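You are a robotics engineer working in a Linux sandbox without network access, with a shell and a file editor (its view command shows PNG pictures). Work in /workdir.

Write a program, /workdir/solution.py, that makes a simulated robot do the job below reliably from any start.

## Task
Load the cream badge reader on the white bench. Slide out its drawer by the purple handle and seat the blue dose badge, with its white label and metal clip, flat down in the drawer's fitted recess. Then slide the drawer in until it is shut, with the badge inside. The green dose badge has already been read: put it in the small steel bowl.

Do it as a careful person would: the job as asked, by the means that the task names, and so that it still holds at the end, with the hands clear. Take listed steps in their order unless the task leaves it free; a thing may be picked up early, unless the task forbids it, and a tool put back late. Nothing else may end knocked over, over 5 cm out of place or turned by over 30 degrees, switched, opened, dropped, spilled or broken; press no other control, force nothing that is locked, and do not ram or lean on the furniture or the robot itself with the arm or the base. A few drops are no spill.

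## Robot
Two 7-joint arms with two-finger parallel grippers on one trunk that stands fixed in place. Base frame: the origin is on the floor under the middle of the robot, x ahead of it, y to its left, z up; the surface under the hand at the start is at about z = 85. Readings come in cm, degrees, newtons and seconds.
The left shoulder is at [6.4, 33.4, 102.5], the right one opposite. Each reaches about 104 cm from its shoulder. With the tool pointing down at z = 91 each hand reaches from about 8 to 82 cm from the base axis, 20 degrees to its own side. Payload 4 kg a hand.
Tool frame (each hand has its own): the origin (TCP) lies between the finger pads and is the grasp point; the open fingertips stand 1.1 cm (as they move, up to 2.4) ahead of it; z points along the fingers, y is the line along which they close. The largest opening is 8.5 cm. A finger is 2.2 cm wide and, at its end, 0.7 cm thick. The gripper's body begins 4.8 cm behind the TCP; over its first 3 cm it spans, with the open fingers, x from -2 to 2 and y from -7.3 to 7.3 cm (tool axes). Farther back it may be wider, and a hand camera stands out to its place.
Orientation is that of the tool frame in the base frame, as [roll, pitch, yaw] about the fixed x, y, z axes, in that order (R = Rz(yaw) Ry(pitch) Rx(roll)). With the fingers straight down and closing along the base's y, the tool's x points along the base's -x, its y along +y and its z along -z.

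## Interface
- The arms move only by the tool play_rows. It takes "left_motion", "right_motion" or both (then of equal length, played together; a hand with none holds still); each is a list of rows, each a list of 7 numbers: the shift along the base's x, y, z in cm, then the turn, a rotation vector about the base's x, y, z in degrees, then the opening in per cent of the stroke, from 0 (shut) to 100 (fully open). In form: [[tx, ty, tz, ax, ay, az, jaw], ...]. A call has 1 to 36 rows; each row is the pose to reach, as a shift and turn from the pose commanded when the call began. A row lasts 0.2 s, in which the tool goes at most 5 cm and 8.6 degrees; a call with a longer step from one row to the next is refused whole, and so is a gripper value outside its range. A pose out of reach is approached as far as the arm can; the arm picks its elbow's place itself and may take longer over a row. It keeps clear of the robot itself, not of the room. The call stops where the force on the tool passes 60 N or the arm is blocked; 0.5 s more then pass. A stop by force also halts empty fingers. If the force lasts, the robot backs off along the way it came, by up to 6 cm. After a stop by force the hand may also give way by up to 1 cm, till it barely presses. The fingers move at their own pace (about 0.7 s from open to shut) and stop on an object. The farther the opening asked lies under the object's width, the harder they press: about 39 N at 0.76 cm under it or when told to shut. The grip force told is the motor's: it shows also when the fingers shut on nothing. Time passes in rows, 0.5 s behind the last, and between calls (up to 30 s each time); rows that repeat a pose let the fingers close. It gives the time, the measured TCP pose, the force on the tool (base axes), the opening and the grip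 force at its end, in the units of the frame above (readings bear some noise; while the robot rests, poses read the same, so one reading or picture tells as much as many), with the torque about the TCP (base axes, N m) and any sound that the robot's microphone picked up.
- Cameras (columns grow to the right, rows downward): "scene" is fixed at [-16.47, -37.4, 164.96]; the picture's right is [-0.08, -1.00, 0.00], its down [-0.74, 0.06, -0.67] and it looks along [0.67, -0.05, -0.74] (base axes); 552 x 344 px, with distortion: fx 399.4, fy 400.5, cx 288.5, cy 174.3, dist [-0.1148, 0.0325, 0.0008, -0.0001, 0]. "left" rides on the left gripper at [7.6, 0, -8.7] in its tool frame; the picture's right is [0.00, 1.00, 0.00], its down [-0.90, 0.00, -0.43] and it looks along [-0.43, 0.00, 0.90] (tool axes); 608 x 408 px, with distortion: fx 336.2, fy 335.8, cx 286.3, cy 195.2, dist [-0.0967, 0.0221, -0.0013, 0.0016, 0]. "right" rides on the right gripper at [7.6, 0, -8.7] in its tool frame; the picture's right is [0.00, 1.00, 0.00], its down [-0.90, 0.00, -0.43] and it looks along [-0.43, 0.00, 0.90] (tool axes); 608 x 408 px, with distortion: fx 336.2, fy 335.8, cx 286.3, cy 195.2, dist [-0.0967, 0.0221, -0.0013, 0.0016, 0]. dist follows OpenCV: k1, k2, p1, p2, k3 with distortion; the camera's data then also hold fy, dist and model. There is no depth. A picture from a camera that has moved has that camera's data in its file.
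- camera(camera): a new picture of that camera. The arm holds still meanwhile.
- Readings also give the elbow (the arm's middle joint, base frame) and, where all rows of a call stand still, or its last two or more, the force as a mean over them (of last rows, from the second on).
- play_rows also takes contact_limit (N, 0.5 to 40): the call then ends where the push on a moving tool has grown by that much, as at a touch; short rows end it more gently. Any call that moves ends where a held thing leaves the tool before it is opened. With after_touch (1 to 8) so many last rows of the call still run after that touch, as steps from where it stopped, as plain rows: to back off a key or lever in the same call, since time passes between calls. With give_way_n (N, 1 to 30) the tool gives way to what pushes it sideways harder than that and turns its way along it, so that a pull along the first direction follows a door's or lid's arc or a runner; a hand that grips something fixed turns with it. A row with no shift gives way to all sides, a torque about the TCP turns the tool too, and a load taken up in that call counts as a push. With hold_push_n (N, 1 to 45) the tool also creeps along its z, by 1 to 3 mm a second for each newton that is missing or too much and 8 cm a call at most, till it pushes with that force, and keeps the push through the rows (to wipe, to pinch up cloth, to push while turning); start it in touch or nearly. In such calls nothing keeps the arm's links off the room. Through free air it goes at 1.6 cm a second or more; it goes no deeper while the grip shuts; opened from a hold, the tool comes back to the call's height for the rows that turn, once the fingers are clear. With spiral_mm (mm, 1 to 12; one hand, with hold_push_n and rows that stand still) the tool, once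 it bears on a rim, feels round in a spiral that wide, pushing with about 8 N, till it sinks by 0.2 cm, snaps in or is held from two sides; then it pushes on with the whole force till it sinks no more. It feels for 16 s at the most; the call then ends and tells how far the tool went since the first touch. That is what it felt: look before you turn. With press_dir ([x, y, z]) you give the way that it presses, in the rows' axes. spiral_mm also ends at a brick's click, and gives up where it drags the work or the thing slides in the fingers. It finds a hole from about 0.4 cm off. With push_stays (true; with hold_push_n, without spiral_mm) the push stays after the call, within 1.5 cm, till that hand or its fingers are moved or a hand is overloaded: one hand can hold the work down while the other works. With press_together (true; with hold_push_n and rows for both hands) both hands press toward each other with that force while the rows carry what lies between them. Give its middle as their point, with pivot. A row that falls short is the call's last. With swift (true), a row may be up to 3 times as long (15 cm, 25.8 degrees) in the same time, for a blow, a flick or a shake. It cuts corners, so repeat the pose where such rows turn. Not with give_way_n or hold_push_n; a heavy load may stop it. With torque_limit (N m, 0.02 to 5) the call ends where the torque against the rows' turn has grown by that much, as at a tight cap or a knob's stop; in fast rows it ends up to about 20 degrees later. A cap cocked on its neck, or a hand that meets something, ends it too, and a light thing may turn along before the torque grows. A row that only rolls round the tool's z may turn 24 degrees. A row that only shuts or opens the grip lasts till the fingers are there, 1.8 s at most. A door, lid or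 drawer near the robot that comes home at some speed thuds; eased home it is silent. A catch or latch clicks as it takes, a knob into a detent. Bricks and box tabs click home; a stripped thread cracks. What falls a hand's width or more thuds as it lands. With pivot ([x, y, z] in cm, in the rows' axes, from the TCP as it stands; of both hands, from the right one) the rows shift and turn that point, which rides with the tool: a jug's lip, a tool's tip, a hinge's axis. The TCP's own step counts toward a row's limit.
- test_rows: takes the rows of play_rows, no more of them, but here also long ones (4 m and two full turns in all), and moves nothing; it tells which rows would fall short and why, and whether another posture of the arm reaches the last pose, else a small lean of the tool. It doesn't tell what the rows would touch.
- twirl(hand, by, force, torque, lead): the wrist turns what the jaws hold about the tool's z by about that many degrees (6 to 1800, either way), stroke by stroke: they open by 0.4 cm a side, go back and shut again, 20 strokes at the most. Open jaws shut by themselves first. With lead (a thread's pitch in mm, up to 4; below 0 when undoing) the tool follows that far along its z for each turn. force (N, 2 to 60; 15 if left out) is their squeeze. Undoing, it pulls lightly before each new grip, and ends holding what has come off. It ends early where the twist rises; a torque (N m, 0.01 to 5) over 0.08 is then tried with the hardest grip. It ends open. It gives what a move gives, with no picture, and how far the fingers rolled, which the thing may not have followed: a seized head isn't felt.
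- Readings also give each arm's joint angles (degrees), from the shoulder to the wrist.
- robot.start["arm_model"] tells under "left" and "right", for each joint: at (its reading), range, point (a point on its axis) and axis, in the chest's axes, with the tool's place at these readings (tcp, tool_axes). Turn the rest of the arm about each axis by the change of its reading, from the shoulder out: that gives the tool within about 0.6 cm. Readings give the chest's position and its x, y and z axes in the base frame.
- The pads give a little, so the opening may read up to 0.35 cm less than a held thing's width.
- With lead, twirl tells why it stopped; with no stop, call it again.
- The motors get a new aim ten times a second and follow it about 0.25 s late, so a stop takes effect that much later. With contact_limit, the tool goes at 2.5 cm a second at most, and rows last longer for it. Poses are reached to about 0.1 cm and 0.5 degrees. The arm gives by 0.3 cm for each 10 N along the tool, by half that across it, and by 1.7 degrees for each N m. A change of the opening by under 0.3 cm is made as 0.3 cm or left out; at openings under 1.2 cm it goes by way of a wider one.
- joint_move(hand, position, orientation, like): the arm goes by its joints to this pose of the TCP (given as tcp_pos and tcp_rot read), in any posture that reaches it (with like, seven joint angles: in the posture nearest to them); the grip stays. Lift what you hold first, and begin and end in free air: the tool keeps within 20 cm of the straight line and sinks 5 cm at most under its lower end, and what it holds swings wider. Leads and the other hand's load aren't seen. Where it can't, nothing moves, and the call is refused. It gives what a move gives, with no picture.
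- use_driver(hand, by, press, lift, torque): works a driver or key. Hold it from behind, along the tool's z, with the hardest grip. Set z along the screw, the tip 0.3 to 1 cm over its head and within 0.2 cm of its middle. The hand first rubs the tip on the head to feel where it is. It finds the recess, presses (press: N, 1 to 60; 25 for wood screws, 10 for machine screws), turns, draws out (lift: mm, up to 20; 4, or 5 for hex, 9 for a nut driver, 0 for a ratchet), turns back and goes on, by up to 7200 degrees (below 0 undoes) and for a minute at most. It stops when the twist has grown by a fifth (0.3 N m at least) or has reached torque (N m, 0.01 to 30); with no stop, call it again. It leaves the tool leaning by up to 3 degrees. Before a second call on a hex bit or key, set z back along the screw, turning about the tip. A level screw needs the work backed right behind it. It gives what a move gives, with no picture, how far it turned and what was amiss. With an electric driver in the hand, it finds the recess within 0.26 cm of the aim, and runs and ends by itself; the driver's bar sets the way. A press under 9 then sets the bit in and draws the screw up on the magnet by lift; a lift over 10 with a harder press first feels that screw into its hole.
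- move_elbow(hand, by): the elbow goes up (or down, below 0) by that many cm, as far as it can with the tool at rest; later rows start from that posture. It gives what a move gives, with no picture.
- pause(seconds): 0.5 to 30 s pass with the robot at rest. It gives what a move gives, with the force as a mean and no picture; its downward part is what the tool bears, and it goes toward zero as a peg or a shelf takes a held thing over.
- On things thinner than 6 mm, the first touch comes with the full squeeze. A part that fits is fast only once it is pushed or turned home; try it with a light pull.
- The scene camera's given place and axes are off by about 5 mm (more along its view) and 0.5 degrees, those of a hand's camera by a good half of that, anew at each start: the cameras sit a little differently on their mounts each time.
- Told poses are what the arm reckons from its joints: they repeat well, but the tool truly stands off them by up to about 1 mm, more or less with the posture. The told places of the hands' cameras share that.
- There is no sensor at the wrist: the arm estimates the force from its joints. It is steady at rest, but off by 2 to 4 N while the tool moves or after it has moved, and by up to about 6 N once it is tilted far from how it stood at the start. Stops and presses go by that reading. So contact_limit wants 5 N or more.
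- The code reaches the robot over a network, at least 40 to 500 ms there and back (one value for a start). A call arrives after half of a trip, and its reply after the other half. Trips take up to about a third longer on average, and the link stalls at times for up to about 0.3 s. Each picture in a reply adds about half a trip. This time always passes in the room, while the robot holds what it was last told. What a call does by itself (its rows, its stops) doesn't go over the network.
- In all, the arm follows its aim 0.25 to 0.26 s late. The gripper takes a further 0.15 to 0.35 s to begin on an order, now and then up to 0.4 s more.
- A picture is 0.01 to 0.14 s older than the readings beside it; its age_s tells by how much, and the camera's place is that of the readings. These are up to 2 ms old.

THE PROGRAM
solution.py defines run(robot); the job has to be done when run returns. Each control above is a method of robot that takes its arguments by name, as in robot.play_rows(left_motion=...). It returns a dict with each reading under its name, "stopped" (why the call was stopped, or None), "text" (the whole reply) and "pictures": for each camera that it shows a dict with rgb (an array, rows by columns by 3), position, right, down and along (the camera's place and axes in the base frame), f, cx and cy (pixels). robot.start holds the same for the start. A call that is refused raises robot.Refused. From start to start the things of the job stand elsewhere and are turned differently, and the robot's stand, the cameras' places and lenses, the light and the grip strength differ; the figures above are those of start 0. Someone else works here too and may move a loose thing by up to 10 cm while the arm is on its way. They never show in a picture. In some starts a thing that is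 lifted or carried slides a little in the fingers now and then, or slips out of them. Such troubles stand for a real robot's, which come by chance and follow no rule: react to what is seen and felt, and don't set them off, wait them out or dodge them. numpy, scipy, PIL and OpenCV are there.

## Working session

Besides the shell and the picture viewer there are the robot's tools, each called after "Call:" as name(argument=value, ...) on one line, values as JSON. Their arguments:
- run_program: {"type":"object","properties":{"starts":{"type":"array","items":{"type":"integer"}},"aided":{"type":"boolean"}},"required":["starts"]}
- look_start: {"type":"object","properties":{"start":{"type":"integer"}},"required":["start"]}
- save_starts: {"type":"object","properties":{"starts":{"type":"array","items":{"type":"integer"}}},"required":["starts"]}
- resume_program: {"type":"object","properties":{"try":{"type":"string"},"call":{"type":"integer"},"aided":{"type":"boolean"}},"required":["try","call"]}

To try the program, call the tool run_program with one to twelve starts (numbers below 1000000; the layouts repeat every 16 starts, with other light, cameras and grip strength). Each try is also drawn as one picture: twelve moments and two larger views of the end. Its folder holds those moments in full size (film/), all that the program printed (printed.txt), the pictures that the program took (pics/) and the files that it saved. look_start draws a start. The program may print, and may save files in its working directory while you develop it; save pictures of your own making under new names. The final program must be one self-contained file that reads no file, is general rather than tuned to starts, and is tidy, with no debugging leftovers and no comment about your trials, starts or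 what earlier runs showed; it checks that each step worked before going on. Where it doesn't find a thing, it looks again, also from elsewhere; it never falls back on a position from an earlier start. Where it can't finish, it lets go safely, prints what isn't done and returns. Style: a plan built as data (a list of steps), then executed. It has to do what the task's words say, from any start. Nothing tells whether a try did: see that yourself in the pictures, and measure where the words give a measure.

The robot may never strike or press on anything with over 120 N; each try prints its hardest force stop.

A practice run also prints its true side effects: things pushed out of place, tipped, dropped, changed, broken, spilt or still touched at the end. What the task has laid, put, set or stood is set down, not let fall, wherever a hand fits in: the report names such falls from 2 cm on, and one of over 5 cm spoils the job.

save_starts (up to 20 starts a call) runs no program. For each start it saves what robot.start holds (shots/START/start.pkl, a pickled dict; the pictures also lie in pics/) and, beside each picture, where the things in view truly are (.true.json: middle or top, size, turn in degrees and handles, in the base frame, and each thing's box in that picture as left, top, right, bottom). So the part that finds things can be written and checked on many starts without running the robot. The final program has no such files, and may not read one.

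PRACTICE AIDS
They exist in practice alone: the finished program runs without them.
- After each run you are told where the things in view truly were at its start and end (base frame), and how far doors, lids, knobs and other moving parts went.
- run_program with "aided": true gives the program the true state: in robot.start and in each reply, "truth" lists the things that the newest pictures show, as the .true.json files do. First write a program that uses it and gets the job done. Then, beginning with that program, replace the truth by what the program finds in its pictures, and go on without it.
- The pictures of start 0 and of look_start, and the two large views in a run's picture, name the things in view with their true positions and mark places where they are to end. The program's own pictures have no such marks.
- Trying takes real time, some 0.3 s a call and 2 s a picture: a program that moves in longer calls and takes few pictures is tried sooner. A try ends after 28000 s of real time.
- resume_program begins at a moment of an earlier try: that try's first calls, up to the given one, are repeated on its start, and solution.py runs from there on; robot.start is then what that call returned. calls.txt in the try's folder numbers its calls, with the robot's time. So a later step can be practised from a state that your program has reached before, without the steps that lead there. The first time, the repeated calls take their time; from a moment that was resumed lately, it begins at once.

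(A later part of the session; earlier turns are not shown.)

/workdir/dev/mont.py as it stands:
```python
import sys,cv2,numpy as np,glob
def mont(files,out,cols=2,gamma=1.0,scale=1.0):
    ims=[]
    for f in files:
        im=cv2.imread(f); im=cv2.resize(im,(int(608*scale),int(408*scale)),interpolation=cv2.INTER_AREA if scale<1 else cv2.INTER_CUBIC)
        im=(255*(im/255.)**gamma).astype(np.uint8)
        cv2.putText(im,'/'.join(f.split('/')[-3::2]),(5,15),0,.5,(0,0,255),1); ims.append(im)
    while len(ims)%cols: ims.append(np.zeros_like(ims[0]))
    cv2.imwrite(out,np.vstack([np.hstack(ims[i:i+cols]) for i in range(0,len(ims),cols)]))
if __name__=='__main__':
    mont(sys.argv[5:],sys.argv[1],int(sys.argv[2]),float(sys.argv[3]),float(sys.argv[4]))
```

```bash
cd /workdir/dev && cat p3_job.py | tail -n +421
```

```text
            self.slide_out()
        in_front, *_ = self.take("blue", self.shut.p, self.ways_to_seat)
        self.arm.follow(in_front)
        self.measure_drawer(self.in_hand())
        if not self.is_out():
            raise Trouble("the drawer is no longer out")
        self.over_recess(HOVER, 2.0)
        self.in_hand()
        self.set_down(self.over_recess(1.5), 0.5)

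    def over_recess(self, *heights):
        """Bring the held badge over the recess, down through these heights; gives the pose that seats it."""
        arm, tool = self.arm, self.seating_pose(self.load.held)
        path = [tool.moved(UP * height) for height in heights]
        if clearance(tool.at(hand_points(arm.width)), self.reader_boxes()) < -0.4 or not arm.reaches(path + [tool]):
            raise Trouble("the badge has slid too far in the fingers")
        arm.follow(*path)
        return tool

    def is_seated(self):
        recess = self.drawer.slid(*RECESS_MIDDLE)
        if not self.let_go_near("blue", recess.p):
            return False
        arm = self.arm_for(self.shut.p)
        view = arm.look() if apart(arm.pose.p, recess.p) < 4 else arm.look_at(recess.p, 24, recess.heading, lean=35)
        badge = labelled_badge(view, "blue")
        if badge is None or not lies_on(badge, recess.p[2]):
            return False
        outline = recess.inverse().at(badge.at(BADGE_POINTS))[:, :2]
        return bool(np.all(np.abs(outline) < RECESS_HALF + 0.15))

    # ---- the green badge

    def find_bowl(self):
        def inspect(guess):
            arm = self.arm_for(guess.p, self.last_seen.get("green", guess).p)
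            for _ in range(3):
                found = bowls_in(arm.look_at(guess.p, 26))
                if not found or found[0].match < 0.15:
                    return None
                if found[0].match > 0.5 and apart(found[0].pose.p, guess.p) < 5:
                    return found[0].pose
                guess = found[0].pose

        self.bowl = self.search("bowl", inspect).p

    def ways_to_bowl(self, badge, obstacles):
        for lean, backwards in product((45, 35), (False, True)):
            grasp = pinch(badge, lean, backwards, along=-1.8)
            cost = (45 - lean) / 10 + 0.7 * (not backwards) + crowding(badge, grasp, obstacles)
            tool = stood_in_bowl(grasp.tool.inverse())
            for heading in self.arm.side_of(self.bowl) + np.arange(-150, 151, 30):
                final = Pose(self.bowl * [1, 1, 0], turn(z=heading)) @ tool
                swing = abs(wrap(heading - (badge @ grasp.tool).heading))
                yield cost + swing / 150, grasp, [final.moved(UP * BOWL_HOVER), final]

    def bowl_green(self):
        if self.bowl is None:
            self.find_bowl()
        above, _ = self.take("green", self.bowl, self.ways_to_bowl)
        arm = self.arm
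        arm.follow(arm.pose.moved(UP * (above.p[2] - arm.pose.p[2])), above)
        for _ in range(3):
            shift = self.measure_bowl(self.in_hand(), 0.55)
            tool = Pose(self.bowl * [1, 1, 0], turn(z=above.heading)) @ stood_in_bowl(self.load.held)
            if shift < 1.5:
                arm.follow(tool.moved(UP * (BOWL_RIM - BOWL_FLOOR + 0.5)))
                return self.set_down(tool, 1.2)
            arm.follow(tool.moved(UP * BOWL_HOVER))
        raise Trouble("the badge does not come over the bowl")

    def measure_bowl(self, view, least_match):
        """Note the bowl's place if it has moved; gives how far it has."""
        rim = rim_near(view, self.bowl, 11.0)
        if rim.match < least_match:
            self.bowl = None
            raise Trouble("the bowl is no longer where it was")
        shift = apart(rim.pose.p, self.bowl)
        if shift > 0.5:
            self.last_seen["bowl"], self.bowl = rim.pose, rim.pose.p
        return shift

    def is_in_bowl(self):
        if not self.let_go_near("green", self.bowl):
            return False
        view = self.arm.look_at(self.bowl, 24, self.arm.pose.heading)
        self.measure_bowl(view, 0.7)
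        badge = labelled_badge(view, "green")
        if badge is not None:
            return apart(badge.p, self.bowl) < 2.2 and badge.p[2] < BOWL_RIM - 0.2
        lying_across = any(seen.match > 0.9 for seen in badges_in(view, "green", BOWL_RIM))
        return not lying_across and any(apart(view.on_level(blob.middle, BOWL_RIM - 1.5)[0], self.bowl) < 1.8
                                        for blob in view.blobs("green") if blob.area > 600)

    # ---- ending

    def put_back(self):
        """Set the held badge down at its refuge, or failing that right below the hand."""
        arm = self.arm
        tool = self.load.refuge @ self.load.held.inverse()
        try:
            arm.follow(arm.pose.moved(UP * max(BENCH + 13 - arm.pose.p[2], 0)), tool.moved(UP * LIFT))
        except Trouble as trouble:
            print("putting the badge back:", trouble)
        if self.holding():
            arm.creep(arm.pose.moved(UP * (tool.p[2] - 1.0 - arm.pose.p[2])), 0.25, contact_limit=7)

    def let_go(self):
        """Put down whatever is held, open the fingers and back away."""
        arm = self.arm
        if self.holding():
            self.put_back()
        if self.load is not None:
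            self.last_seen[self.load.colour] = Pose(np.r_[arm.pose.p[:2], BENCH], np.eye(3))
            self.release()
        elif arm is not None and arm.opening < STROKE:
            arm.grip(min(arm.width + 0.6, STROKE))
            arm.creep(arm.pose.slid(z=-5), 0.6)
            arm.grip(STROKE)

    def clear_hands(self):
        for arm in self.arms:
            if not arm.parked:
                arm.park(arm.shoulder[1])


# ---------------------------------------------------------------- the plan

@dataclass
class Step:
    name: str
    act: callable
    check: callable = None
    needs: str = None
    tries: int = 3


def make_plan(job):
    return [
        Step("look over the bench", job.survey, tries=1),
        Step("find the drawer", job.find_drawer, tries=2),
        Step("slide the drawer out", job.slide_out, job.is_out, needs="find the drawer"),
        Step("seat the blue badge", job.seat_blue, job.is_seated, needs="slide the drawer out", tries=8),
        Step("slide the drawer in", job.slide_in, job.is_shut, needs="seat the blue badge"),
        Step("put the green badge in the bowl", job.bowl_green, job.is_in_bowl, tries=8),
        Step("take the hands clear", job.clear_hands, tries=2),
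    ]


def attempt(name, action):
    """The action's result, or False once a mishap has been told."""
    try:
        return action()
    except Exception as mishap:
        print(f"{name}: {mishap}")
        return False


def carry_out(job, step):
    for _ in range(step.tries):
        acted = attempt(step.name, step.act) is not False
        if not acted:
            attempt("letting go", job.let_go)
        if acted if step.check is None else attempt(step.name, step.check):
            return True
    return False


def run(robot):
    job, done = Job(robot), []
    plan = make_plan(job)
    for step in plan:
        if step.needs in (None, *done) and carry_out(job, step):
            done.append(step.name)
    undone = [step.name for step in plan if step.name not in done]
    print("Not done: " + "; ".join(undone) if undone else "All done.")
```

```bash
cd /workdir/dev && cat p1_see.py
```

```text
# ---------------------------------------------------------------- seeing

class View:
    """One picture with its camera; `mount` corrects the camera's told pose."""

    def __init__(self, picture, mount=None):
        u, _, vt = np.linalg.svd(np.array([picture[k] for k in ("right", "down", "along")], float).T)
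        self.pose = Pose(np.array(picture["position"], float), u @ vt)
        if mount is not None:
            self.pose = self.pose @ mount
        self.f = picture["f"]
        self.K = np.array([[self.f, 0, picture["cx"]], [0, picture.get("fy", self.f), picture["cy"]], [0, 0, 1.0]])
        self.dist = np.array(picture.get("dist", np.zeros(5)), float)
        rgb = cv2.GaussianBlur(np.asarray(picture["rgb"], np.float32), (0, 0), 0.6)
        pale = rgb[np.ptp(rgb, axis=2) < 0.3 * rgb.max(axis=2) + 1]
        white = np.median(pale[pale.sum(axis=1) >= np.percentile(pale.sum(axis=1), 60)], axis=0)
        rgb = (rgb / np.maximum(white, 1)).astype(np.float32)
        self.grey = rgb.mean(axis=2)
        self.hue, self.saturation, self.value = cv2.split(cv2.cvtColor(rgb, cv2.COLOR_RGB2HSV))
        self.chroma = self.saturation * self.value
        self.size = np.array(self.grey.shape[::-1])

    def pixels(self, points, pose=None):
        """Where points show in the picture; far outside it for those that are not in front."""
        seen = (pose or self.pose).inverse().at(points)
        xy = seen[..., :2] / np.maximum(seen[..., 2:], 1e-3)
        x, y, r2 = xy[..., 0], xy[..., 1], (xy ** 2).sum(axis=-1)
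        k1, k2, p1, p2, k3 = self.dist
        gain = 1 + r2 * (k1 + r2 * (k2 + r2 * k3))
        bent = np.stack([x * gain + 2 * p1 * x * y + p2 * (r2 + 2 * x * x),
                         y * gain + 2 * p2 * x * y + p1 * (r2 + 2 * y * y)], axis=-1)
        return np.where((r2 < 3)[..., None], bent * np.diag(self.K)[:2] + self.K[:2, 2], -1e3)

    def straightened(self, pixels):
        return cv2.undistortPoints(np.asarray(pixels, float).reshape(-1, 1, 2), self.K, self.dist)[:, 0]

    def on_level(self, pixels, z):
        xy = self.straightened(pixels)
        rays = np.c_[xy, np.ones(len(xy))] @ self.pose.R.T
        return self.pose.p + rays * ((z - self.pose.p[2]) / np.minimum(rays[:, 2:], -1e-3))

    def along(self, pose, outline, count):
        """Points along an outline, and the outward normal that each has in the picture."""
        normals = []
        for start, end, outwards in outline:
            first, last, outside = self.pixels(pose.at([start, end, start + outwards]))
            normal = unit(np.array([first[1] - last[1], last[0] - first[0]]))
            normals += [normal * np.sign(normal @ (outside - first))] * count
        return np.vstack([np.linspace(start, end, count) for start, end, _ in outline]), np.array(normals)

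    def from_above(self, layer, xs, ys, z):
        """A layer of the picture laid onto the level z (NaN where the camera does not look)."""
        grid = np.stack([*np.meshgrid(xs, ys), np.full((len(ys), len(xs)), z)], axis=-1)
        where = self.pixels(grid).astype(np.float32)
        return cv2.remap(layer, where[..., 0], where[..., 1], cv2.INTER_LINEAR, borderValue=np.nan)

    def blobs(self, colour):
        """Patches of one colour. Sheen and blur wash colours out, so several strengths are tried."""
        low, high = HUES[colour]
        tinted = (self.hue > low) & (self.hue < high) & (self.chroma > 0.055)
        square, found = np.ones((3, 3), np.uint8), []
        for strength in (0.28, 0.18, 0.1):
            mask = np.pad(tinted & (self.saturation > strength), 2).astype(np.uint8)
            mask = cv2.morphologyEx(mask, cv2.MORPH_CLOSE, square)[2:-2, 2:-2]
            count, labels = cv2.connectedComponents(cv2.dilate(mask, square))
            sizes = np.bincount(labels[mask > 0], minlength=count)
            found += [Blob(self, colour, (labels == i) & (mask > 0)) for i in np.argsort(-sizes)[:12] if sizes[i] >= 10]
        return found


class Blob:
    """A coloured patch in a view, to which solids can be fitted by their outline."""

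    def __init__(self, view, colour, patch):
        self.view, self.patch = view, patch
        contours, _ = cv2.findContours(patch.astype(np.uint8), cv2.RETR_EXTERNAL, cv2.CHAIN_APPROX_NONE)
        edge = np.vstack([contour[:, 0] for contour in contours])
        self.filled = np.zeros(patch.shape, np.uint8)
        if colour == "purple":
            cv2.drawContours(self.filled, contours, -1, 1, -1)
        else:
            cv2.fillConvexPoly(self.filled, cv2.convexHull(edge), 1)
            edge = cv2.findContours(self.filled, cv2.RETR_EXTERNAL, cv2.CHAIN_APPROX_NONE)[0][0][:, 0]
        self.area = int(self.filled.sum())
        self.middle = np.argwhere(self.filled).mean(axis=0)[::-1]
        inside = np.all((edge > 1) & (edge < view.size - 2), axis=1)
        self.whole = bool(inside.all())
        self.edge = edge[inside] if inside.sum() >= 8 else edge
        self.outline = view.straightened(self.edge[::1 + len(self.edge) // 200]) * view.f

    def misfit(self, pose, boxes, bevel=0.2):
        """Signed distance in pixels of each outline point from the outline of bevelled boxes."""
        to_camera = self.view.pose.inverse() @ pose
        gaps = []
        for middle, half in boxes:
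            seen = to_camera.at(corners(middle, np.subtract(half, bevel)))
            depth = np.maximum(seen[:, 2:], 1.0)
            flat = seen[:, :2] / depth * self.view.f
            hull = flat[cv2.convexHull(flat.astype(np.float32), returnPoints=False)[:, 0]]
            side, offset = np.roll(hull, -1, axis=0) - hull, self.outline[:, None] - hull
            share = np.clip((offset * side).sum(-1) / np.maximum((side ** 2).sum(-1), 1e-9), 0, 1)
            gap = np.linalg.norm(offset - share[..., None] * side, axis=-1).min(axis=1)
            within = (side[:, 0] * offset[..., 1] - side[:, 1] * offset[..., 0] >= 0).all(axis=1)
            gaps.append(np.where(within, -gap, gap) - bevel * self.view.f / depth.mean())
        return np.min(gaps, axis=0) + 0.5

    def overlap(self, pose, boxes):
        """Shared area over joint area of this patch and the boxes' picture."""
        drawn = np.zeros_like(self.filled)
        for middle, half in boxes:
            at = self.view.pixels(pose.at(corners(middle, np.subtract(half, 0.08))))
            cv2.fillConvexPoly(drawn, cv2.convexHull(np.int32(np.clip(at, -2e3, 2e3) * 8)), 1, shift=3)
        return (drawn & self.filled).sum() / (drawn | self.filled).sum()

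    def fit(self, boxes, guess, freedom):
        pose = adjust(guess, freedom, lambda pose: self.misfit(pose, boxes))
        return Sighting(pose, self.overlap(pose, boxes), self)


# The shifts (0 to 2) and turns (3 to 5) in a pose's own frame that a fit may change.
LEVEL, FREE = (0, 1, 5), (0, 1, 2, 3, 4, 5)
DRAWER_BOXES, BADGE_BOXES = (HANDLE_BOX, PLATE_BOX), (((0.0, 0.0, 0.0), BADGE_HALF),)
BADGE_POINTS = np.vstack([lattice(*BADGE_BOXES[0], 9), lattice(*CLIP_BOX)])


def adjust(guess, freedom, misfit):
    """The pose near the guess with the least misfit, outliers counting little."""
    def pose_of(values):
        change = np.zeros(6)
        change[list(freedom)] = values
        return guess @ Pose(change[:3], turn(*(change[3:] * 20)))

    best = np.zeros(len(freedom))
    for loss, scale in (("soft_l1", 2.0), ("cauchy", 1.0)):
        best = least_squares(lambda values: misfit(pose_of(values)), best, loss=loss, f_scale=scale,
                             max_nfev=30, xtol=1e-4, ftol=1e-4).x
    return pose_of(best)


def sample(layer, pixels):
    return map_coordinates(layer, [pixels[..., 1], pixels[..., 0]], order=1, mode="nearest")


def steepest(rise_at, pixels, normals, reach):
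    """For each pixel the place along its normal with the steepest rise, and that rise."""
    offsets = np.arange(-reach, reach + 0.05, 0.1)
    rises = rise_at(pixels + offsets[:, None, None] * normals)
    return pixels + offsets[rises.argmax(axis=0), None] * normals, rises.max(axis=0)


@dataclass
class Sighting:
    pose: Pose
    match: float
    blob: Blob = None


def on_worktop(place):
    return place[0] > -10 and 20 < np.hypot(place[0], place[1]) < 125


def best_first(sightings, spacing=3.0):
    """The sightings by their match, with only the best one for each place."""
    kept = []
    for seen in sorted(sightings, key=lambda seen: -seen.match):
        if all(apart(seen.pose.p, other.pose.p) > spacing for other in kept):
            kept.append(seen)
    return kept


def drawers_in(view):
    """Purple patches that could be the drawer's front, the best match first."""
    found = []
    for blob in view.blobs("purple"):
        place = view.on_level(blob.middle, HANDLE_HEIGHT + 0.4)[0] - 0.4 * UP
        if on_worktop(place) and 5 < blob.area * (np.linalg.norm(place - view.pose.p) / view.f) ** 2 < 70:
            guesses = [Pose(place, turn(z=bearing(place) + swing)).slid(x=-1.0) for swing in range(-90, 91, 45)]
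            fits = [blob.fit(DRAWER_BOXES, guess, LEVEL) for guess in guesses]
            found += [seen for seen in fits if abs(wrap(seen.pose.heading - bearing(place))) < 100]
    return best_first(found)


def badges_in(view, colour, level=BENCH):
    """Patches that could be this badge lying flat on that level, the best match first."""
    found = []
    for blob in view.blobs(colour):
        footprint = view.on_level(blob.edge, level + BADGE_HALF[2])
        (x, y), (a, b), angle = cv2.minAreaRect(footprint[:, :2].astype(np.float32))
        if on_worktop((x, y)) and 3 < a * b < 70:
            guess = Pose(np.array([x, y, level + BADGE_HALF[2]]), turn(z=angle if a > b else angle + 90))
            found.append(blob.fit(BADGE_BOXES, guess, LEVEL))
    return best_first(found)


def label_guesses(blob):
    """Poses of a badge whose label would fill the hole in this patch."""
    view = blob.view
    hole = cv2.morphologyEx(blob.filled * ~blob.patch, cv2.MORPH_OPEN, np.ones((3, 3), np.uint8))
    contours, _ = cv2.findContours(hole, cv2.RETR_EXTERNAL, cv2.CHAIN_APPROX_SIMPLE)
    hull = cv2.convexHull(max(contours, key=cv2.contourArea)) if contours else ()
    if len(hull) < 4 or cv2.contourArea(hull) < 0.15 * blob.area:
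        return []
    quad = cv2.approxPolyN(hull, 4).reshape(-1, 2).astype(float)
    guesses = []
    for first in range(4):
        _, turns, places, _ = cv2.solvePnPGeneric(LABEL_CORNERS, np.roll(quad, first, axis=0), view.K, view.dist,
                                                  flags=cv2.SOLVEPNP_IPPE)
        guesses += [(view.pose @ Pose(place[:, 0], cv2.Rodrigues(vector)[0])).slid(z=-BADGE_HALF[2])
                    for vector, place in zip(turns, places)]
    return [guess for guess in guesses if np.isfinite(guess.p).all() and blob.overlap(guess, BADGE_BOXES) > 0.5]


def on_label(view, pose, freedom):
    """The badge's exact pose from the edges of its label, with the share of those edges that agree."""
    for reach in (6, 3, 1.5):
        points, normals = view.along(pose, LABEL_OUTLINE, 12)
        edge, rise = steepest(lambda at: sample(view.chroma, at + normals) - sample(view.chroma, at - normals),
                              view.pixels(pose.at(points)), normals, reach)

        def misfit(pose):
            return ((view.pixels(pose.at(points)) - edge) * normals).sum(axis=1)[rise > 0.03] + LABEL_BLOOM

        if (rise > 0.03).mean() < 0.4:
            return Sighting(pose, 0.0)
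        pose = adjust(pose, freedom, misfit)
    return Sighting(pose, (np.abs(misfit(pose)) < 0.8).sum() / len(points))


def labelled_badge(view, colour, expected=None):
    """The badge's pose in any attitude, if a close view shows its label."""
    found = []
    for blob in [blob for blob in view.blobs(colour) if blob.area > 500 and blob.whole]:
        for guess in label_guesses(blob) + ([] if expected is None else [expected]):
            seen = on_label(view, guess, FREE)
            overlap = blob.overlap(seen.pose, BADGE_BOXES)
            if seen.match > 0.65 and overlap > 0.6 and BENCH - 0.5 < seen.pose.p[2]:
                surprise = seen.pose.tilt if expected is None else np.linalg.norm(turn_between(seen.pose, expected))
                found.append(Sighting(seen.pose, seen.match + overlap - surprise / 400))
    return best_first(found)[0].pose if found else None


def upturned_badge(view, colour, near):
    """The pose of a badge near that place that shows its plain back; its clip may be at either end."""
    levels = (BENCH, HANDLE_HEIGHT + RECESS_MIDDLE[2], BOWL_RIM)
    found = best_first([seen for level in levels for seen in badges_in(view, colour, level)
                        if seen.blob.whole and seen.blob.patch.sum() > 0.7 * seen.blob.area and apart(seen.pose.p, near) < 15])
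    if found and found[0].match < 0.9:
        found = best_first([found[0].blob.fit(BADGE_BOXES, found[0].pose.moved(UP).turned(x, y), FREE)
                            for x, y in ((30, 0), (-30, 0), (0, 30), (0, -30))])
    return found[0].pose.turned(x=180) if found and found[0].match > 0.85 and found[0].pose.p[2] > BENCH else None


def lies_on(badge, level):
    return badge.tilt < 16 and abs(badge.p[2] - BADGE_HALF[2] - level) < 0.75


def laid_flat(view, badge, level):
    """The exact pose of a labelled badge that is known to lie on this level."""
    place = view.on_level(view.pixels(badge.p), level + BADGE_HALF[2])[0]
    return on_label(view, Pose(place, turn(z=badge.heading)), LEVEL).pose


def ring(radius, count=32):
    angles = np.arange(count) * 2 * np.pi / count
    return radius * np.stack([np.cos(angles), np.sin(angles)], axis=1)


def around(layer, radius, step):
    """The layer's values on a ring about each of its cells, one plane for each direction."""
    return np.stack([cv2.warpAffine(layer, np.float32([[1, 0, -dx], [0, 1, -dy]]), layer.shape[::-1],
                                    borderValue=np.nan) for dx, dy in ring(radius / step)])


def bowls_in(view):
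    """Places where a round, colourless, dark cup of the bowl's size stands out from the pale bench."""
    step = 0.4
    xs, ys = np.arange(-5, 115, step), np.arange(-110, 110, step)
    grey = view.from_above(view.grey, xs, ys, BOWL_RIM)
    inner, outer = around(grey, RIM_INNER - 0.4, step), around(grey, RIM_OUTER + 0.5, step)
    contrast = np.clip((outer - inner) / (outer + 0.15) / 0.35, -0.5, 1) * np.clip(outer / 0.5, 0, 1)
    score = np.nan_to_num(contrast).mean(axis=0)
    peaks = np.argwhere((score == cv2.dilate(score, np.ones((11, 11), np.uint8))) & (score > 0.3))
    places = [place for place in (np.array([xs[j], ys[i], BOWL_RIM]) for i, j in peaks) if on_worktop(place)]
    rims = [rim_near(view, place, 2.1) for place in places if bowl_likeness(view, place) > 0.15]
    return best_first([Sighting(rim.pose, rim.match ** 2 * bowl_likeness(view, rim.pose.p)) for rim in rims], 8.0)


def bowl_likeness(view, place):
    """Near 1 where the inner wall is dark and clear bench lies all round."""
    def rings(radii):
        points = np.vstack([np.c_[place[:2] + ring(radius), np.full(32, BOWL_RIM)] for radius in radii])
        at = view.pixels(points)
        shown = np.all((at > 0) & (at < view.size - 1), axis=1)
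        rays = points[shown] - view.pose.p
        deeper = [points[shown] - rays * depth / rays[:, 2:] - place for depth in (2.0, BOWL_RIM - BOWL_FLOOR)]
        x, y = np.int32(at[shown]).T
        return view.grey[y, x], view.chroma[y, x] > 0.2, np.linalg.norm(np.array(deeper)[..., :2], axis=2)

    outside, tinted_outside, off_axis = rings((4.3, 5.2, 6.5))
    beside = off_axis.min(axis=0) > RIM_OUTER
    inside, tinted_inside, off_axis = rings((0.8, 1.5, 2.1, 2.7))
    wall = inside[off_axis[1] > RIM_INNER]
    if beside.sum() < 40 or len(wall) < 8:
        return 0.0
    bench = np.percentile(outside[beside], 65)
    clear = ((outside > 0.5 * bench) & ~tinted_outside)[beside].mean()
    return float((wall < 0.7 * bench).mean() * clear ** 2 * (1 - tinted_inside.mean()) * min(bench / 0.6, 1))


def rim_near(view, place, within):
    """The bowl's exact place from both edges of its rim; the match tells how clearly they show."""
    step, span = 0.06, RIM_OUTER + within + 0.6
    grey = view.from_above(view.grey, *(np.arange(-span, span, step) + value for value in place[:2]), BOWL_RIM)
    slope_y, slope_x = np.nan_to_num(np.gradient(np.log(cv2.GaussianBlur(grey, (0, 0), 1.5) + 0.1), step))
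    rims, (cos, sin) = np.stack([ring(RIM_INNER), ring(RIM_OUTER)]), ring(1.0).T
    middle = np.zeros(2)
    for reach, spacing in ((within, 0.15), (0.2, 0.04)):
        offsets = np.arange(-reach, reach + 0.01, spacing)
        middles = middle + np.stack(np.meshgrid(offsets, offsets), axis=-1).reshape(-1, 2)
        x, y = np.moveaxis(np.rint((middles[:, None, None] + rims + span) / step).astype(int), -1, 0)
        dx, dy = slope_x[y, x], slope_y[y, x]
        edges = np.clip(np.abs(dx * cos + dy * sin) - 3 * np.abs(dy * cos - dx * sin), 0, 1)
        matches = np.sqrt(edges).mean(axis=(1, 2))
        middle = middles[matches.argmax()]
    return Sighting(Pose(np.r_[place[:2] + middle, BOWL_RIM], np.eye(3)), min(float(matches.max()) / 0.7, 1.0))


def likely_places(name, views, known=()):
    """Where the named thing may be, the best match first; a poor match counts only near a known place."""
    if name == "drawer":
        good, poor, found = 0.8, 0.55, [seen for view in views for seen in drawers_in(view)]
    elif name == "bowl":
        good, poor, found = 0.45, 0.25, [seen for view in views for seen in bowls_in(view)]
    else:
        good, poor, found = 0.8, 0.5, [seen for view in views for seen in badges_in(view, name)]
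    return [seen.pose for seen in best_first(found)
            if seen.match > (poor if any(apart(seen.pose.p, place) < 25 for place in known) else good)]


def mount_error(view, tool):
    """How a hand's camera sits off its told pose, from the outline of its own wide open fingers.

    Also gives the share of that outline which was found.
    """
    def rise_at(pixels, normals, gap):
        dark, pale = sample(view.grey, pixels - gap * normals), sample(view.grey, pixels + gap * normals)
        return (pale - dark) * (dark < 0.6)

    def roughly(outline):
        """One finger's outline points and normals, and about where those points are in the picture."""
        points, normals = view.along(tool, outline, 8)
        shifts = np.stack(np.meshgrid(np.arange(-32, 33), np.arange(-26, 27)), axis=-1).reshape(-1, 1, 2)
        shifted = view.pixels(tool.at(points)) + shifts
        return tool.at(points), normals, shifted[np.clip(rise_at(shifted, normals, 2.0), -0.3, 0.3).sum(axis=1).argmax()]

    def mount_of(values):
        return Pose(values[:3], turn(*values[3:]))

    def misfit(values):
        gaps = ((view.pixels(points, view.pose @ mount_of(values)) - edge) * normals).sum(axis=1)
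        return np.r_[gaps[rise > 0.1], values[:3] / 0.5, values[3:] / 0.35]

    points, normals, expected = map(np.vstack, zip(roughly(FINGER_OUTLINE), roughly(FINGER_OUTLINE * [1, -1, 1])))
    best = np.zeros(6)
    for _ in range(2):
        edge, rise = steepest(lambda at: rise_at(at, normals, 1.0), expected, normals, 4)
        best = least_squares(misfit, best, loss="soft_l1").x
        expected = view.pixels(points, view.pose @ mount_of(best))
    return mount_of(best), float((np.abs(misfit(best)[:-6]) < 1.2).sum() / len(points))
```

```bash
cd /workdir/dev && cat p9_debug.py p8_fault.py flt.py lg.sh; ls ../runs | tail -20
```

```text
# ---- dev only
import traceback, time as _time, builtins as _b
_log=open('log.txt','w')
def _p(*a):
    _b.print(*a,file=_log); _log.flush()
def print(*a):
    _b.print(*a); _p('!!!',*a)
    import sys
    e=sys.exc_info()[1]
    if e is not None and not isinstance(e,Trouble): _b.print('EXC',traceback.format_exc()[-400:]); _p(traceback.format_exc())
class _Spy:
    def __init__(s, robot):
        s._r=robot; s.start=robot.start; s.Refused=robot.Refused; s.n=0
    def __getattr__(s,name):
        f=getattr(s._r,name)
        def g(**kw):
            s.n+=1
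            who=[x.name for x in traceback.extract_stack()[:-1] if x.name not in('g','play','carry_out','run','_run','<module>','w','_run_code','follow','look','travel')][-2:]
            try: r=f(**kw)
            except s._r.Refused as e:
                _p(s.n,name,who,'REFUSED',e); raise
            h='left' if 'left_motion' in kw or kw.get('hand')=='left' else 'right'
            if name in('play_rows','joint_move'):
                st=r['stopped'] or ''
                st='TOUCH' if 'as much as was asked' in st else st[:140]
                _p(s.n,h[0],'/'.join(who),'t',r['time'],r[h+'_tcp_pos'],r[h+'_tcp_rot'],'F',r[h+'_contact_force'],'w',r[h+'_width'],r[h+'_grip_force'],'q',[int(x) for x in r[h+'_joint angles']],'elbow',r[h+'_elbow'],st,r.get('heard') or '')
            elif name=='test_rows':
                if 'short' in r['text']: _p(s.n,'test','/'.join(who),r['text'][:200])
            else:
                _p(s.n,name,*kw.values(),'/'.join(who),*[(t['name'][:5],t['centre'],t.get('yaw'),t.get('tilt')) if t.get('now') is None else ('drawer',t['now']) for t in r.get('truth',[]) or [] if 'dose' in t['name'] or 'galli' in t['name'] or 'reader drawer' in t['name']])
            return r
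        return g
def _show(x):
    if isinstance(x,Pose): return f'Pose({x.p.round(2)},{Rotation.from_matrix(x.R).as_euler("xyz",degrees=True).round(1)})'
    if isinstance(x,Sighting): return f'{_show(x.pose)} m={x.match:.2f}'
    if isinstance(x,(list,tuple)): return '['+', '.join(_show(y) for y in x[:2])+']'
    return str(x)
def _wrap(owner,name):
    f=getattr(owner,name) if owner else globals()[name]
    def w(*a,**k):
        r=f(*a,**k); _p('     ',name,'->',_show(r)); return r
    if owner: setattr(owner,name,w)
    else: globals()[name]=w
for _n in 'badge_in is_seated is_in_bowl is_out is_shut search'.split():
    if hasattr(Job,_n): _wrap(Job,_n)
for _n in 'mount_error'.split(): _wrap(None,_n)
_run=run
def run(robot):
    _run(_Spy(robot))
def _after(name,get):
    f=getattr(Job,name)
    def w(s,*a,**k):
        r=f(s,*a,**k); _p('     ',name,'->',r if isinstance(r,bool) else '',_show(get(s))); return r
    setattr(Job,name,w)
_after('measure_drawer',lambda s:s.drawer); _after('in_hand',lambda s:s.load.held)
_after('survey',lambda s:str({k:v.p.round().tolist() for k,v in s.last_seen.items()}))

_rn=rim_near
def rim_near(view,place,w):
    r=_rn(view,place,w)
    if traceback.extract_stack()[-2].name =='measure_bowl': _p('      rim ->',_show(r))
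    return r


# ---- dev only: lets badges fall in awkward places, to exercise the recovery
_set_down=Job.set_down
_faulted=set()
def _faulty(self,tool,slack):
    c=self.load.colour
    if c in _faulted: return _set_down(self,tool,slack)
    _faulted.add(c)
    rng=np.random.default_rng(int(np.asarray(self.robot.start['pictures']['scene']['rgb']).sum())+len(c))
    arm=self.arm
    if c=='blue':
        d=np.array([rng.uniform(-11,-3),rng.uniform(-1.8,1.8),4.5]); yaw=rng.uniform(-8,8)
        goal=Pose(tool.p+self.drawer.R@d,turn(z=yaw)@tool.R)
    else:
        a=rng.uniform(0,360); d=turn(z=a)@[rng.uniform(1.5,4.5),0,rng.uniform(4.6,6)]; yaw=0
        goal=tool.moved(d)
    _p('FAULT',c,d.round(1),round(yaw))
    arm.creep(arm.pose.moved(UP*(goal.p[2]-arm.pose.p[2])),1)
    n=8; here=arm.pose
    arm.play([between(here,goal,yaw,i/n) for i in range(1,n+1)]+[goal])
    o=arm.opening
    arm.grip(self.load.span+0.6); arm.grip(o)
    raise Trouble('injected slip')
Job.set_down=_faulty
import re,sys,glob
for f in sorted(glob.glob(f'/workdir/runs/{sys.argv[1]}*/log.txt')):
    print('==',f.split('/')[-2]); last={}; col=None; out=''
    for l in open(f):
        if l.startswith('FAULT'): col=l.split()[1]; out+='\n '+l.strip()+': '; last={}
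        elif col and ' camera ' in l:
            m=re.search(r"\('%s ?', (\[.*?\]), ([-\d.]+), (\d+)\)"%col,l)
            if m and last.get(col)!=m.groups(): last[col]=m.groups(); out+=f"{m[1].replace(' ','')}y{float(m[2]):.0f}t{m[3]} "
        elif col and l.startswith('!!!') and 'injected' not in l: out+='!'+l.split(':')[-1].strip()[-32:]+'! '
        elif col and 'move_to_clear_spot/pick_up' in l and ' camera ' in l: out+='(clear) '
    print(out.strip('\n'))
#!/bin/bash
# lg.sh run from to
sed -n "${2:-1},${3:-9999}p" /workdir/runs/$1/log.txt | sed -e 's/q \[[^]]*\]//; s/elbow \[[^]]*\]//; s/, /,/g; s/  */ /g' | cut -c1-${4:-210}
011_start31
011_start32
011_start33
011_start34
011_start37
013_start31
013_start32
013_start33
013_start37
014_start35
014_start36
014_start37
014_start38
014_start53
015_start39
015_start40
015_start41
015_start45
015_start48
015_start49
```

```bash
cd /workdir && ls runs/015_start49 runs/015_start49/pics | head -80; grep -n "is_seated\|FAULT\|!!!" runs/015_start49/log.txt | cut -c1-200
```

```text
runs/015_start49:
calls.txt
film
film.png
log.txt
pics
printed.txt
solution.py

runs/015_start49/pics:
000_left.json
000_left.png
000_right.json
000_right.png
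000_scene.json
000_scene.png
010_right.json
010_right.png
014_right.json
014_right.png
026_right.json
026_right.png
031_right.json
031_right.png
036_right.json
036_right.png
044_right.json
044_right.png
048_right.json
048_right.png
063_right.json
063_right.png
067_right.json
067_right.png
078_right.json
078_right.png
083_right.json
083_right.png
087_right.json
087_right.png
092_right.json
092_right.png
101_right.json
101_right.png
114_right.json
114_right.png
117_right.json
117_right.png
123_right.json
123_right.png
127_right.json
127_right.png
139_right.json
139_right.png
142_right.json
142_right.png
147_right.json
147_right.png
165_right.json
165_right.png
170_right.json
170_right.png
178_right.json
178_right.png
189_right.json
189_right.png
50:FAULT blue [-4.2 -1.4  4.5] -3
55:!!! seat the blue badge: injected slip
59:49 r is_seated/look_at t 91.3 [28.74, -77.47, 98.3] [179.7, -40.0, -49.0] F [0.7, -0.7, 0.7] w 8.53 0.0 q [-63, 11, 9, 122, -63, 18, 79] elbow [9.06, -40.6, 143.69]  
60:50 camera right is_seated/look_at ('drawer', 9.82) ('blue ', [35.2, -85.4, 87.9], -156.0, 0) ('green', [19.3, -51.4, 85.4], -68.0, 0) ('steel', [53.0, -38.2, 87.2], 120.0, 0)
61:      is_seated -> True
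98:FAULT green [-2.9  1.3  5.8] 0
103:!!! put the green badge in the bowl: injected slip
127:!!! put the green badge in the bowl: stopped in row 6 (right hand): the held thing left the tool; the commanded pose is now the measured one
184:!!! All done.
```

```bash
cd /workdir && python3 dev/mont.py /tmp/m.png 2 1.0 1.0 runs/015_start49/pics/063_right.png runs/015_start49/pics/067_right.png
```

```text
(no output)
```

View /tmp/m.png

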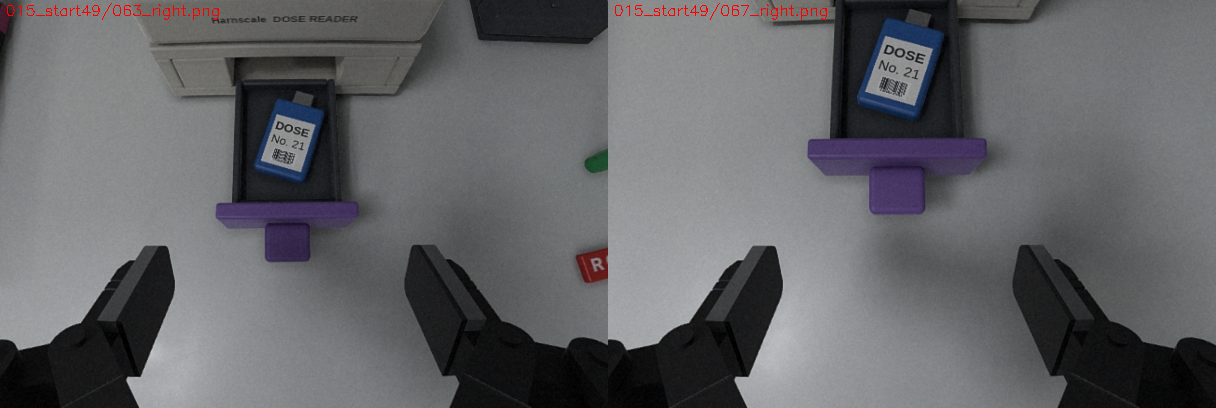

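```bash
cd /workdir && grep -n "FAULT\|!!!" runs/015_start40/log.txt | cut -c1-200 | head -20; dev/lg.sh 015_start40 118 160 200
```

```text
50:FAULT blue [-4.3 -1.7  4.5] 6
55:!!! seat the blue badge: injected slip
152:FAULT green [-3.6 -0.2  4.9] 0
157:!!! put the green badge in the bowl: injected slip
169:!!! put the green badge in the bowl: the left arm has no way there
178:!!! put the green badge in the bowl: the left arm has no way there
187:!!! put the green badge in the bowl: the left arm has no way there
196:!!! put the green badge in the bowl: the left arm has no way there
205:!!! put the green badge in the bowl: the left arm has no way there
214:!!! put the green badge in the bowl: the left arm has no way there
223:!!! put the green badge in the bowl: the left arm has no way there
229:!!! Not done: put the green badge in the bowl
101 r take_handle/grip t 186.9 [76.75,-26.19,90.04] [179.7,-34.8,4.5] F [-2.5,0.9,-0.7] w 2.79 38.7 
102 r slide_in/creep t 191.8 [85.45,-25.49,90.05] [179.7,-34.7,4.5] F [-4.1,-2.6,0.5] w 2.79 38.9 
103 r slide_in/creep t 195.5 [86.49,-25.41,90.07] [179.9,-34.6,4.3] F [-3.6,-0.8,-0.7] w 2.79 38.5 TOUCH click
104 r leave_handle/grip t 197.2 [86.49,-25.42,90.07] [179.9,-34.6,4.4] F [-2.7,0.7,-1.3] w 4.62 0.1 
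105 r slide_in/leave_handle t 198.8 [83.62,-25.6,94.11] [179.9,-34.7,4.4] F [-1.1,1.2,-3.1] w 4.62 0.1 
106 r leave_handle/grip t 200.7 [83.62,-25.67,94.1] [-179.8,-34.9,4.2] F [-0.9,0.7,-2.6] w 8.53 0.0 
107 camera right leave_handle/see_drawer ('drawer',0.0) ('blue ',[94.9,-24.8,87.9],-85.0,0) ('green',[52.0,-13.2,85.4],-119.0,0) ('steel',[55.0,20.0,87.2],50.0,0)
 measure_drawer -> True Pose([ 87.6 -25.34 88.6 ],[0. 0. 4.5])
 is_shut -> True
109 r make_room/park t 203.2 [83.64,-25.61,101.05] [-179.8,-34.9,4.2] F [-1.5,0.8,-2.7] w 8.53 0.0 
110 r make_room/park t 208.5 [34.97,-33.03,114.91] [-180.0,-0.2,0.2] F [-1.0,0.8,-0.6] w 8.53 0.1 
112 l inspect/look_at t 211.4 [48.28,21.65,104.42] [179.9,-25.0,-15.3] F [1.6,1.0,1.3] w 8.53 0.0 
113 camera left inspect/look_at ('drawer',0.0) ('blue ',[94.9,-24.8,87.9],-85.0,0) ('green',[52.0,-13.2,85.4],-119.0,0) ('steel',[55.0,20.0,87.2],50.0,0)
 mount_error -> [Pose([-0.02 -0.45 -0.82],[-0.1 0.2 0.8]),0.6875]
 search -> Pose([55.13 20.04 89.4 ],[0. 0. 0.])
115 l inspect/look_at t 215.8 [46.72,-7.87,101.5] [179.8,-25.0,-45.0] F [0.3,-0.4,0.3] w 8.53 0.1 
116 camera left inspect/look_at ('drawer',0.0) ('blue ',[94.9,-24.8,87.9],-85.0,0) ('green',[52.0,-13.2,85.4],-119.0,0) ('steel',[55.0,20.0,87.2],50.0,0)
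 mount_error -> [Pose([-0.66 -0.39 0.77],[ 0.1 -0.2 -2.5]),0.640625]
 badge_in -> Pose([ 51.63 -13.04 85.45],[ 0. 0. -29.1])
 search -> Pose([ 51.63 -13.04 85.45],[ 0. 0. -29.1])
118 l take/pick_up t 219.4 [49.3,-11.75,92.52] [-179.6,-44.8,-29.6] F [0.7,0.7,1.7] w 8.53 0.0 
119 camera left take/pick_up ('drawer',0.0) ('blue ',[94.9,-24.8,87.9],-85.0,0) ('green',[52.0,-13.2,85.4],-119.0,0) ('steel',[55.0,20.0,87.2],50.0,0)
 mount_error -> [Pose([-0.23 -0.3 -0.09],[ 0.2 -0.1 0.3]),1.0]
 badge_in -> Pose([ 51.68 -13.05 85.45],[ 0. 0. -29.])
120 l take/pick_up t 221.7 [49.33,-11.68,90.03] [-179.6,-45.3,-29.1] F [0.5,-0.3,2.0] w 4.93 0.1 
121 l pick_up/creep t 224.4 [49.4,-11.78,87.49] [179.7,-45.2,-28.6] F [1.0,0.9,0.3] w 4.93 0.1 
122 l pick_up/grip t 226.5 [49.41,-11.78,87.5] [179.7,-44.7,-28.7] F [1.1,1.4,0.6] w 3.6 23.1 
123 l take/pick_up t 228.4 [49.33,-11.76,94.57] [179.7,-44.8,-28.7] F [0.4,0.8,0.9] w 3.6 23.4 
124 l attempt/bowl_green t 230.1 [49.43,-11.77,98.24] [179.7,-44.8,-28.7] F [0.7,0.1,0.2] w 3.6 22.8 
125 l attempt/bowl_green t 234.2 [54.75,20.13,98.11] [179.9,14.8,-14.9] F [1.2,-0.9,0.8] w 3.6 23.3 
126 camera left bowl_green/in_hand ('drawer',0.0) ('blue ',[94.9,-24.8,87.9],-85.0,0) ('green',[54.5,20.2,94.5],-105.0,60) ('steel',[55.0,20.0,87.2],50.0,0)
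 in_hand -> Pose([0.4 0.01 3.24],[178.9 -43.7 0.7])
 rim -> Pose([55.27 19.95 89.4 ],[0. 0. 0.]) m=0.83
127 l attempt/bowl_green t 236.6 [54.77,20.09,96.65] [-179.2,16.3,-14.7] F [1.2,-0.6,-0.8] w 3.6 22.7 
FAULT green [-3.6 -0.2 4.9] 0
128 l _faulty/creep t 237.6 [54.74,20.08,97.01] [-179.2,16.3,-14.7] F [1.7,0.0,-0.9] w 3.6 23.0 
129 l bowl_green/_faulty t 240.1 [51.16,19.98,96.98] [-179.2,16.3,-14.7] F [1.0,-1.8,0.3] w 3.6 23.2 
130 l _faulty/grip t 241.8 [51.16,19.98,96.97] [-179.2,16.3,-14.7] F [1.0,-2.0,0.5] w 4.22 0.0 
131 l _faulty/grip t 243.3 [51.16,19.98,96.97] [-179.2,16.3,-14.7] F [1.1,-2.0,0.3] w 2.89 0.1 
!!! put the green badge in the bowl: injected slip
132 l release/grip t 245.0 [51.16,19.98,96.97] [-179.2,16.3,-14.7] F [1.1,-2.0,0.4] w 4.08 0.1 
133 l release/creep t 247.7 [51.15,19.93,102.03] [-179.2,16.2,-14.7] F [1.0,-0.3,-0.7] w 4.08 0.1 
134 l release/grip t 249.8 [51.15,19.93,102.0] [-179.2,16.3,-14.7] F [1.0,-0.1,-0.6] w 8.53 0.0 
```

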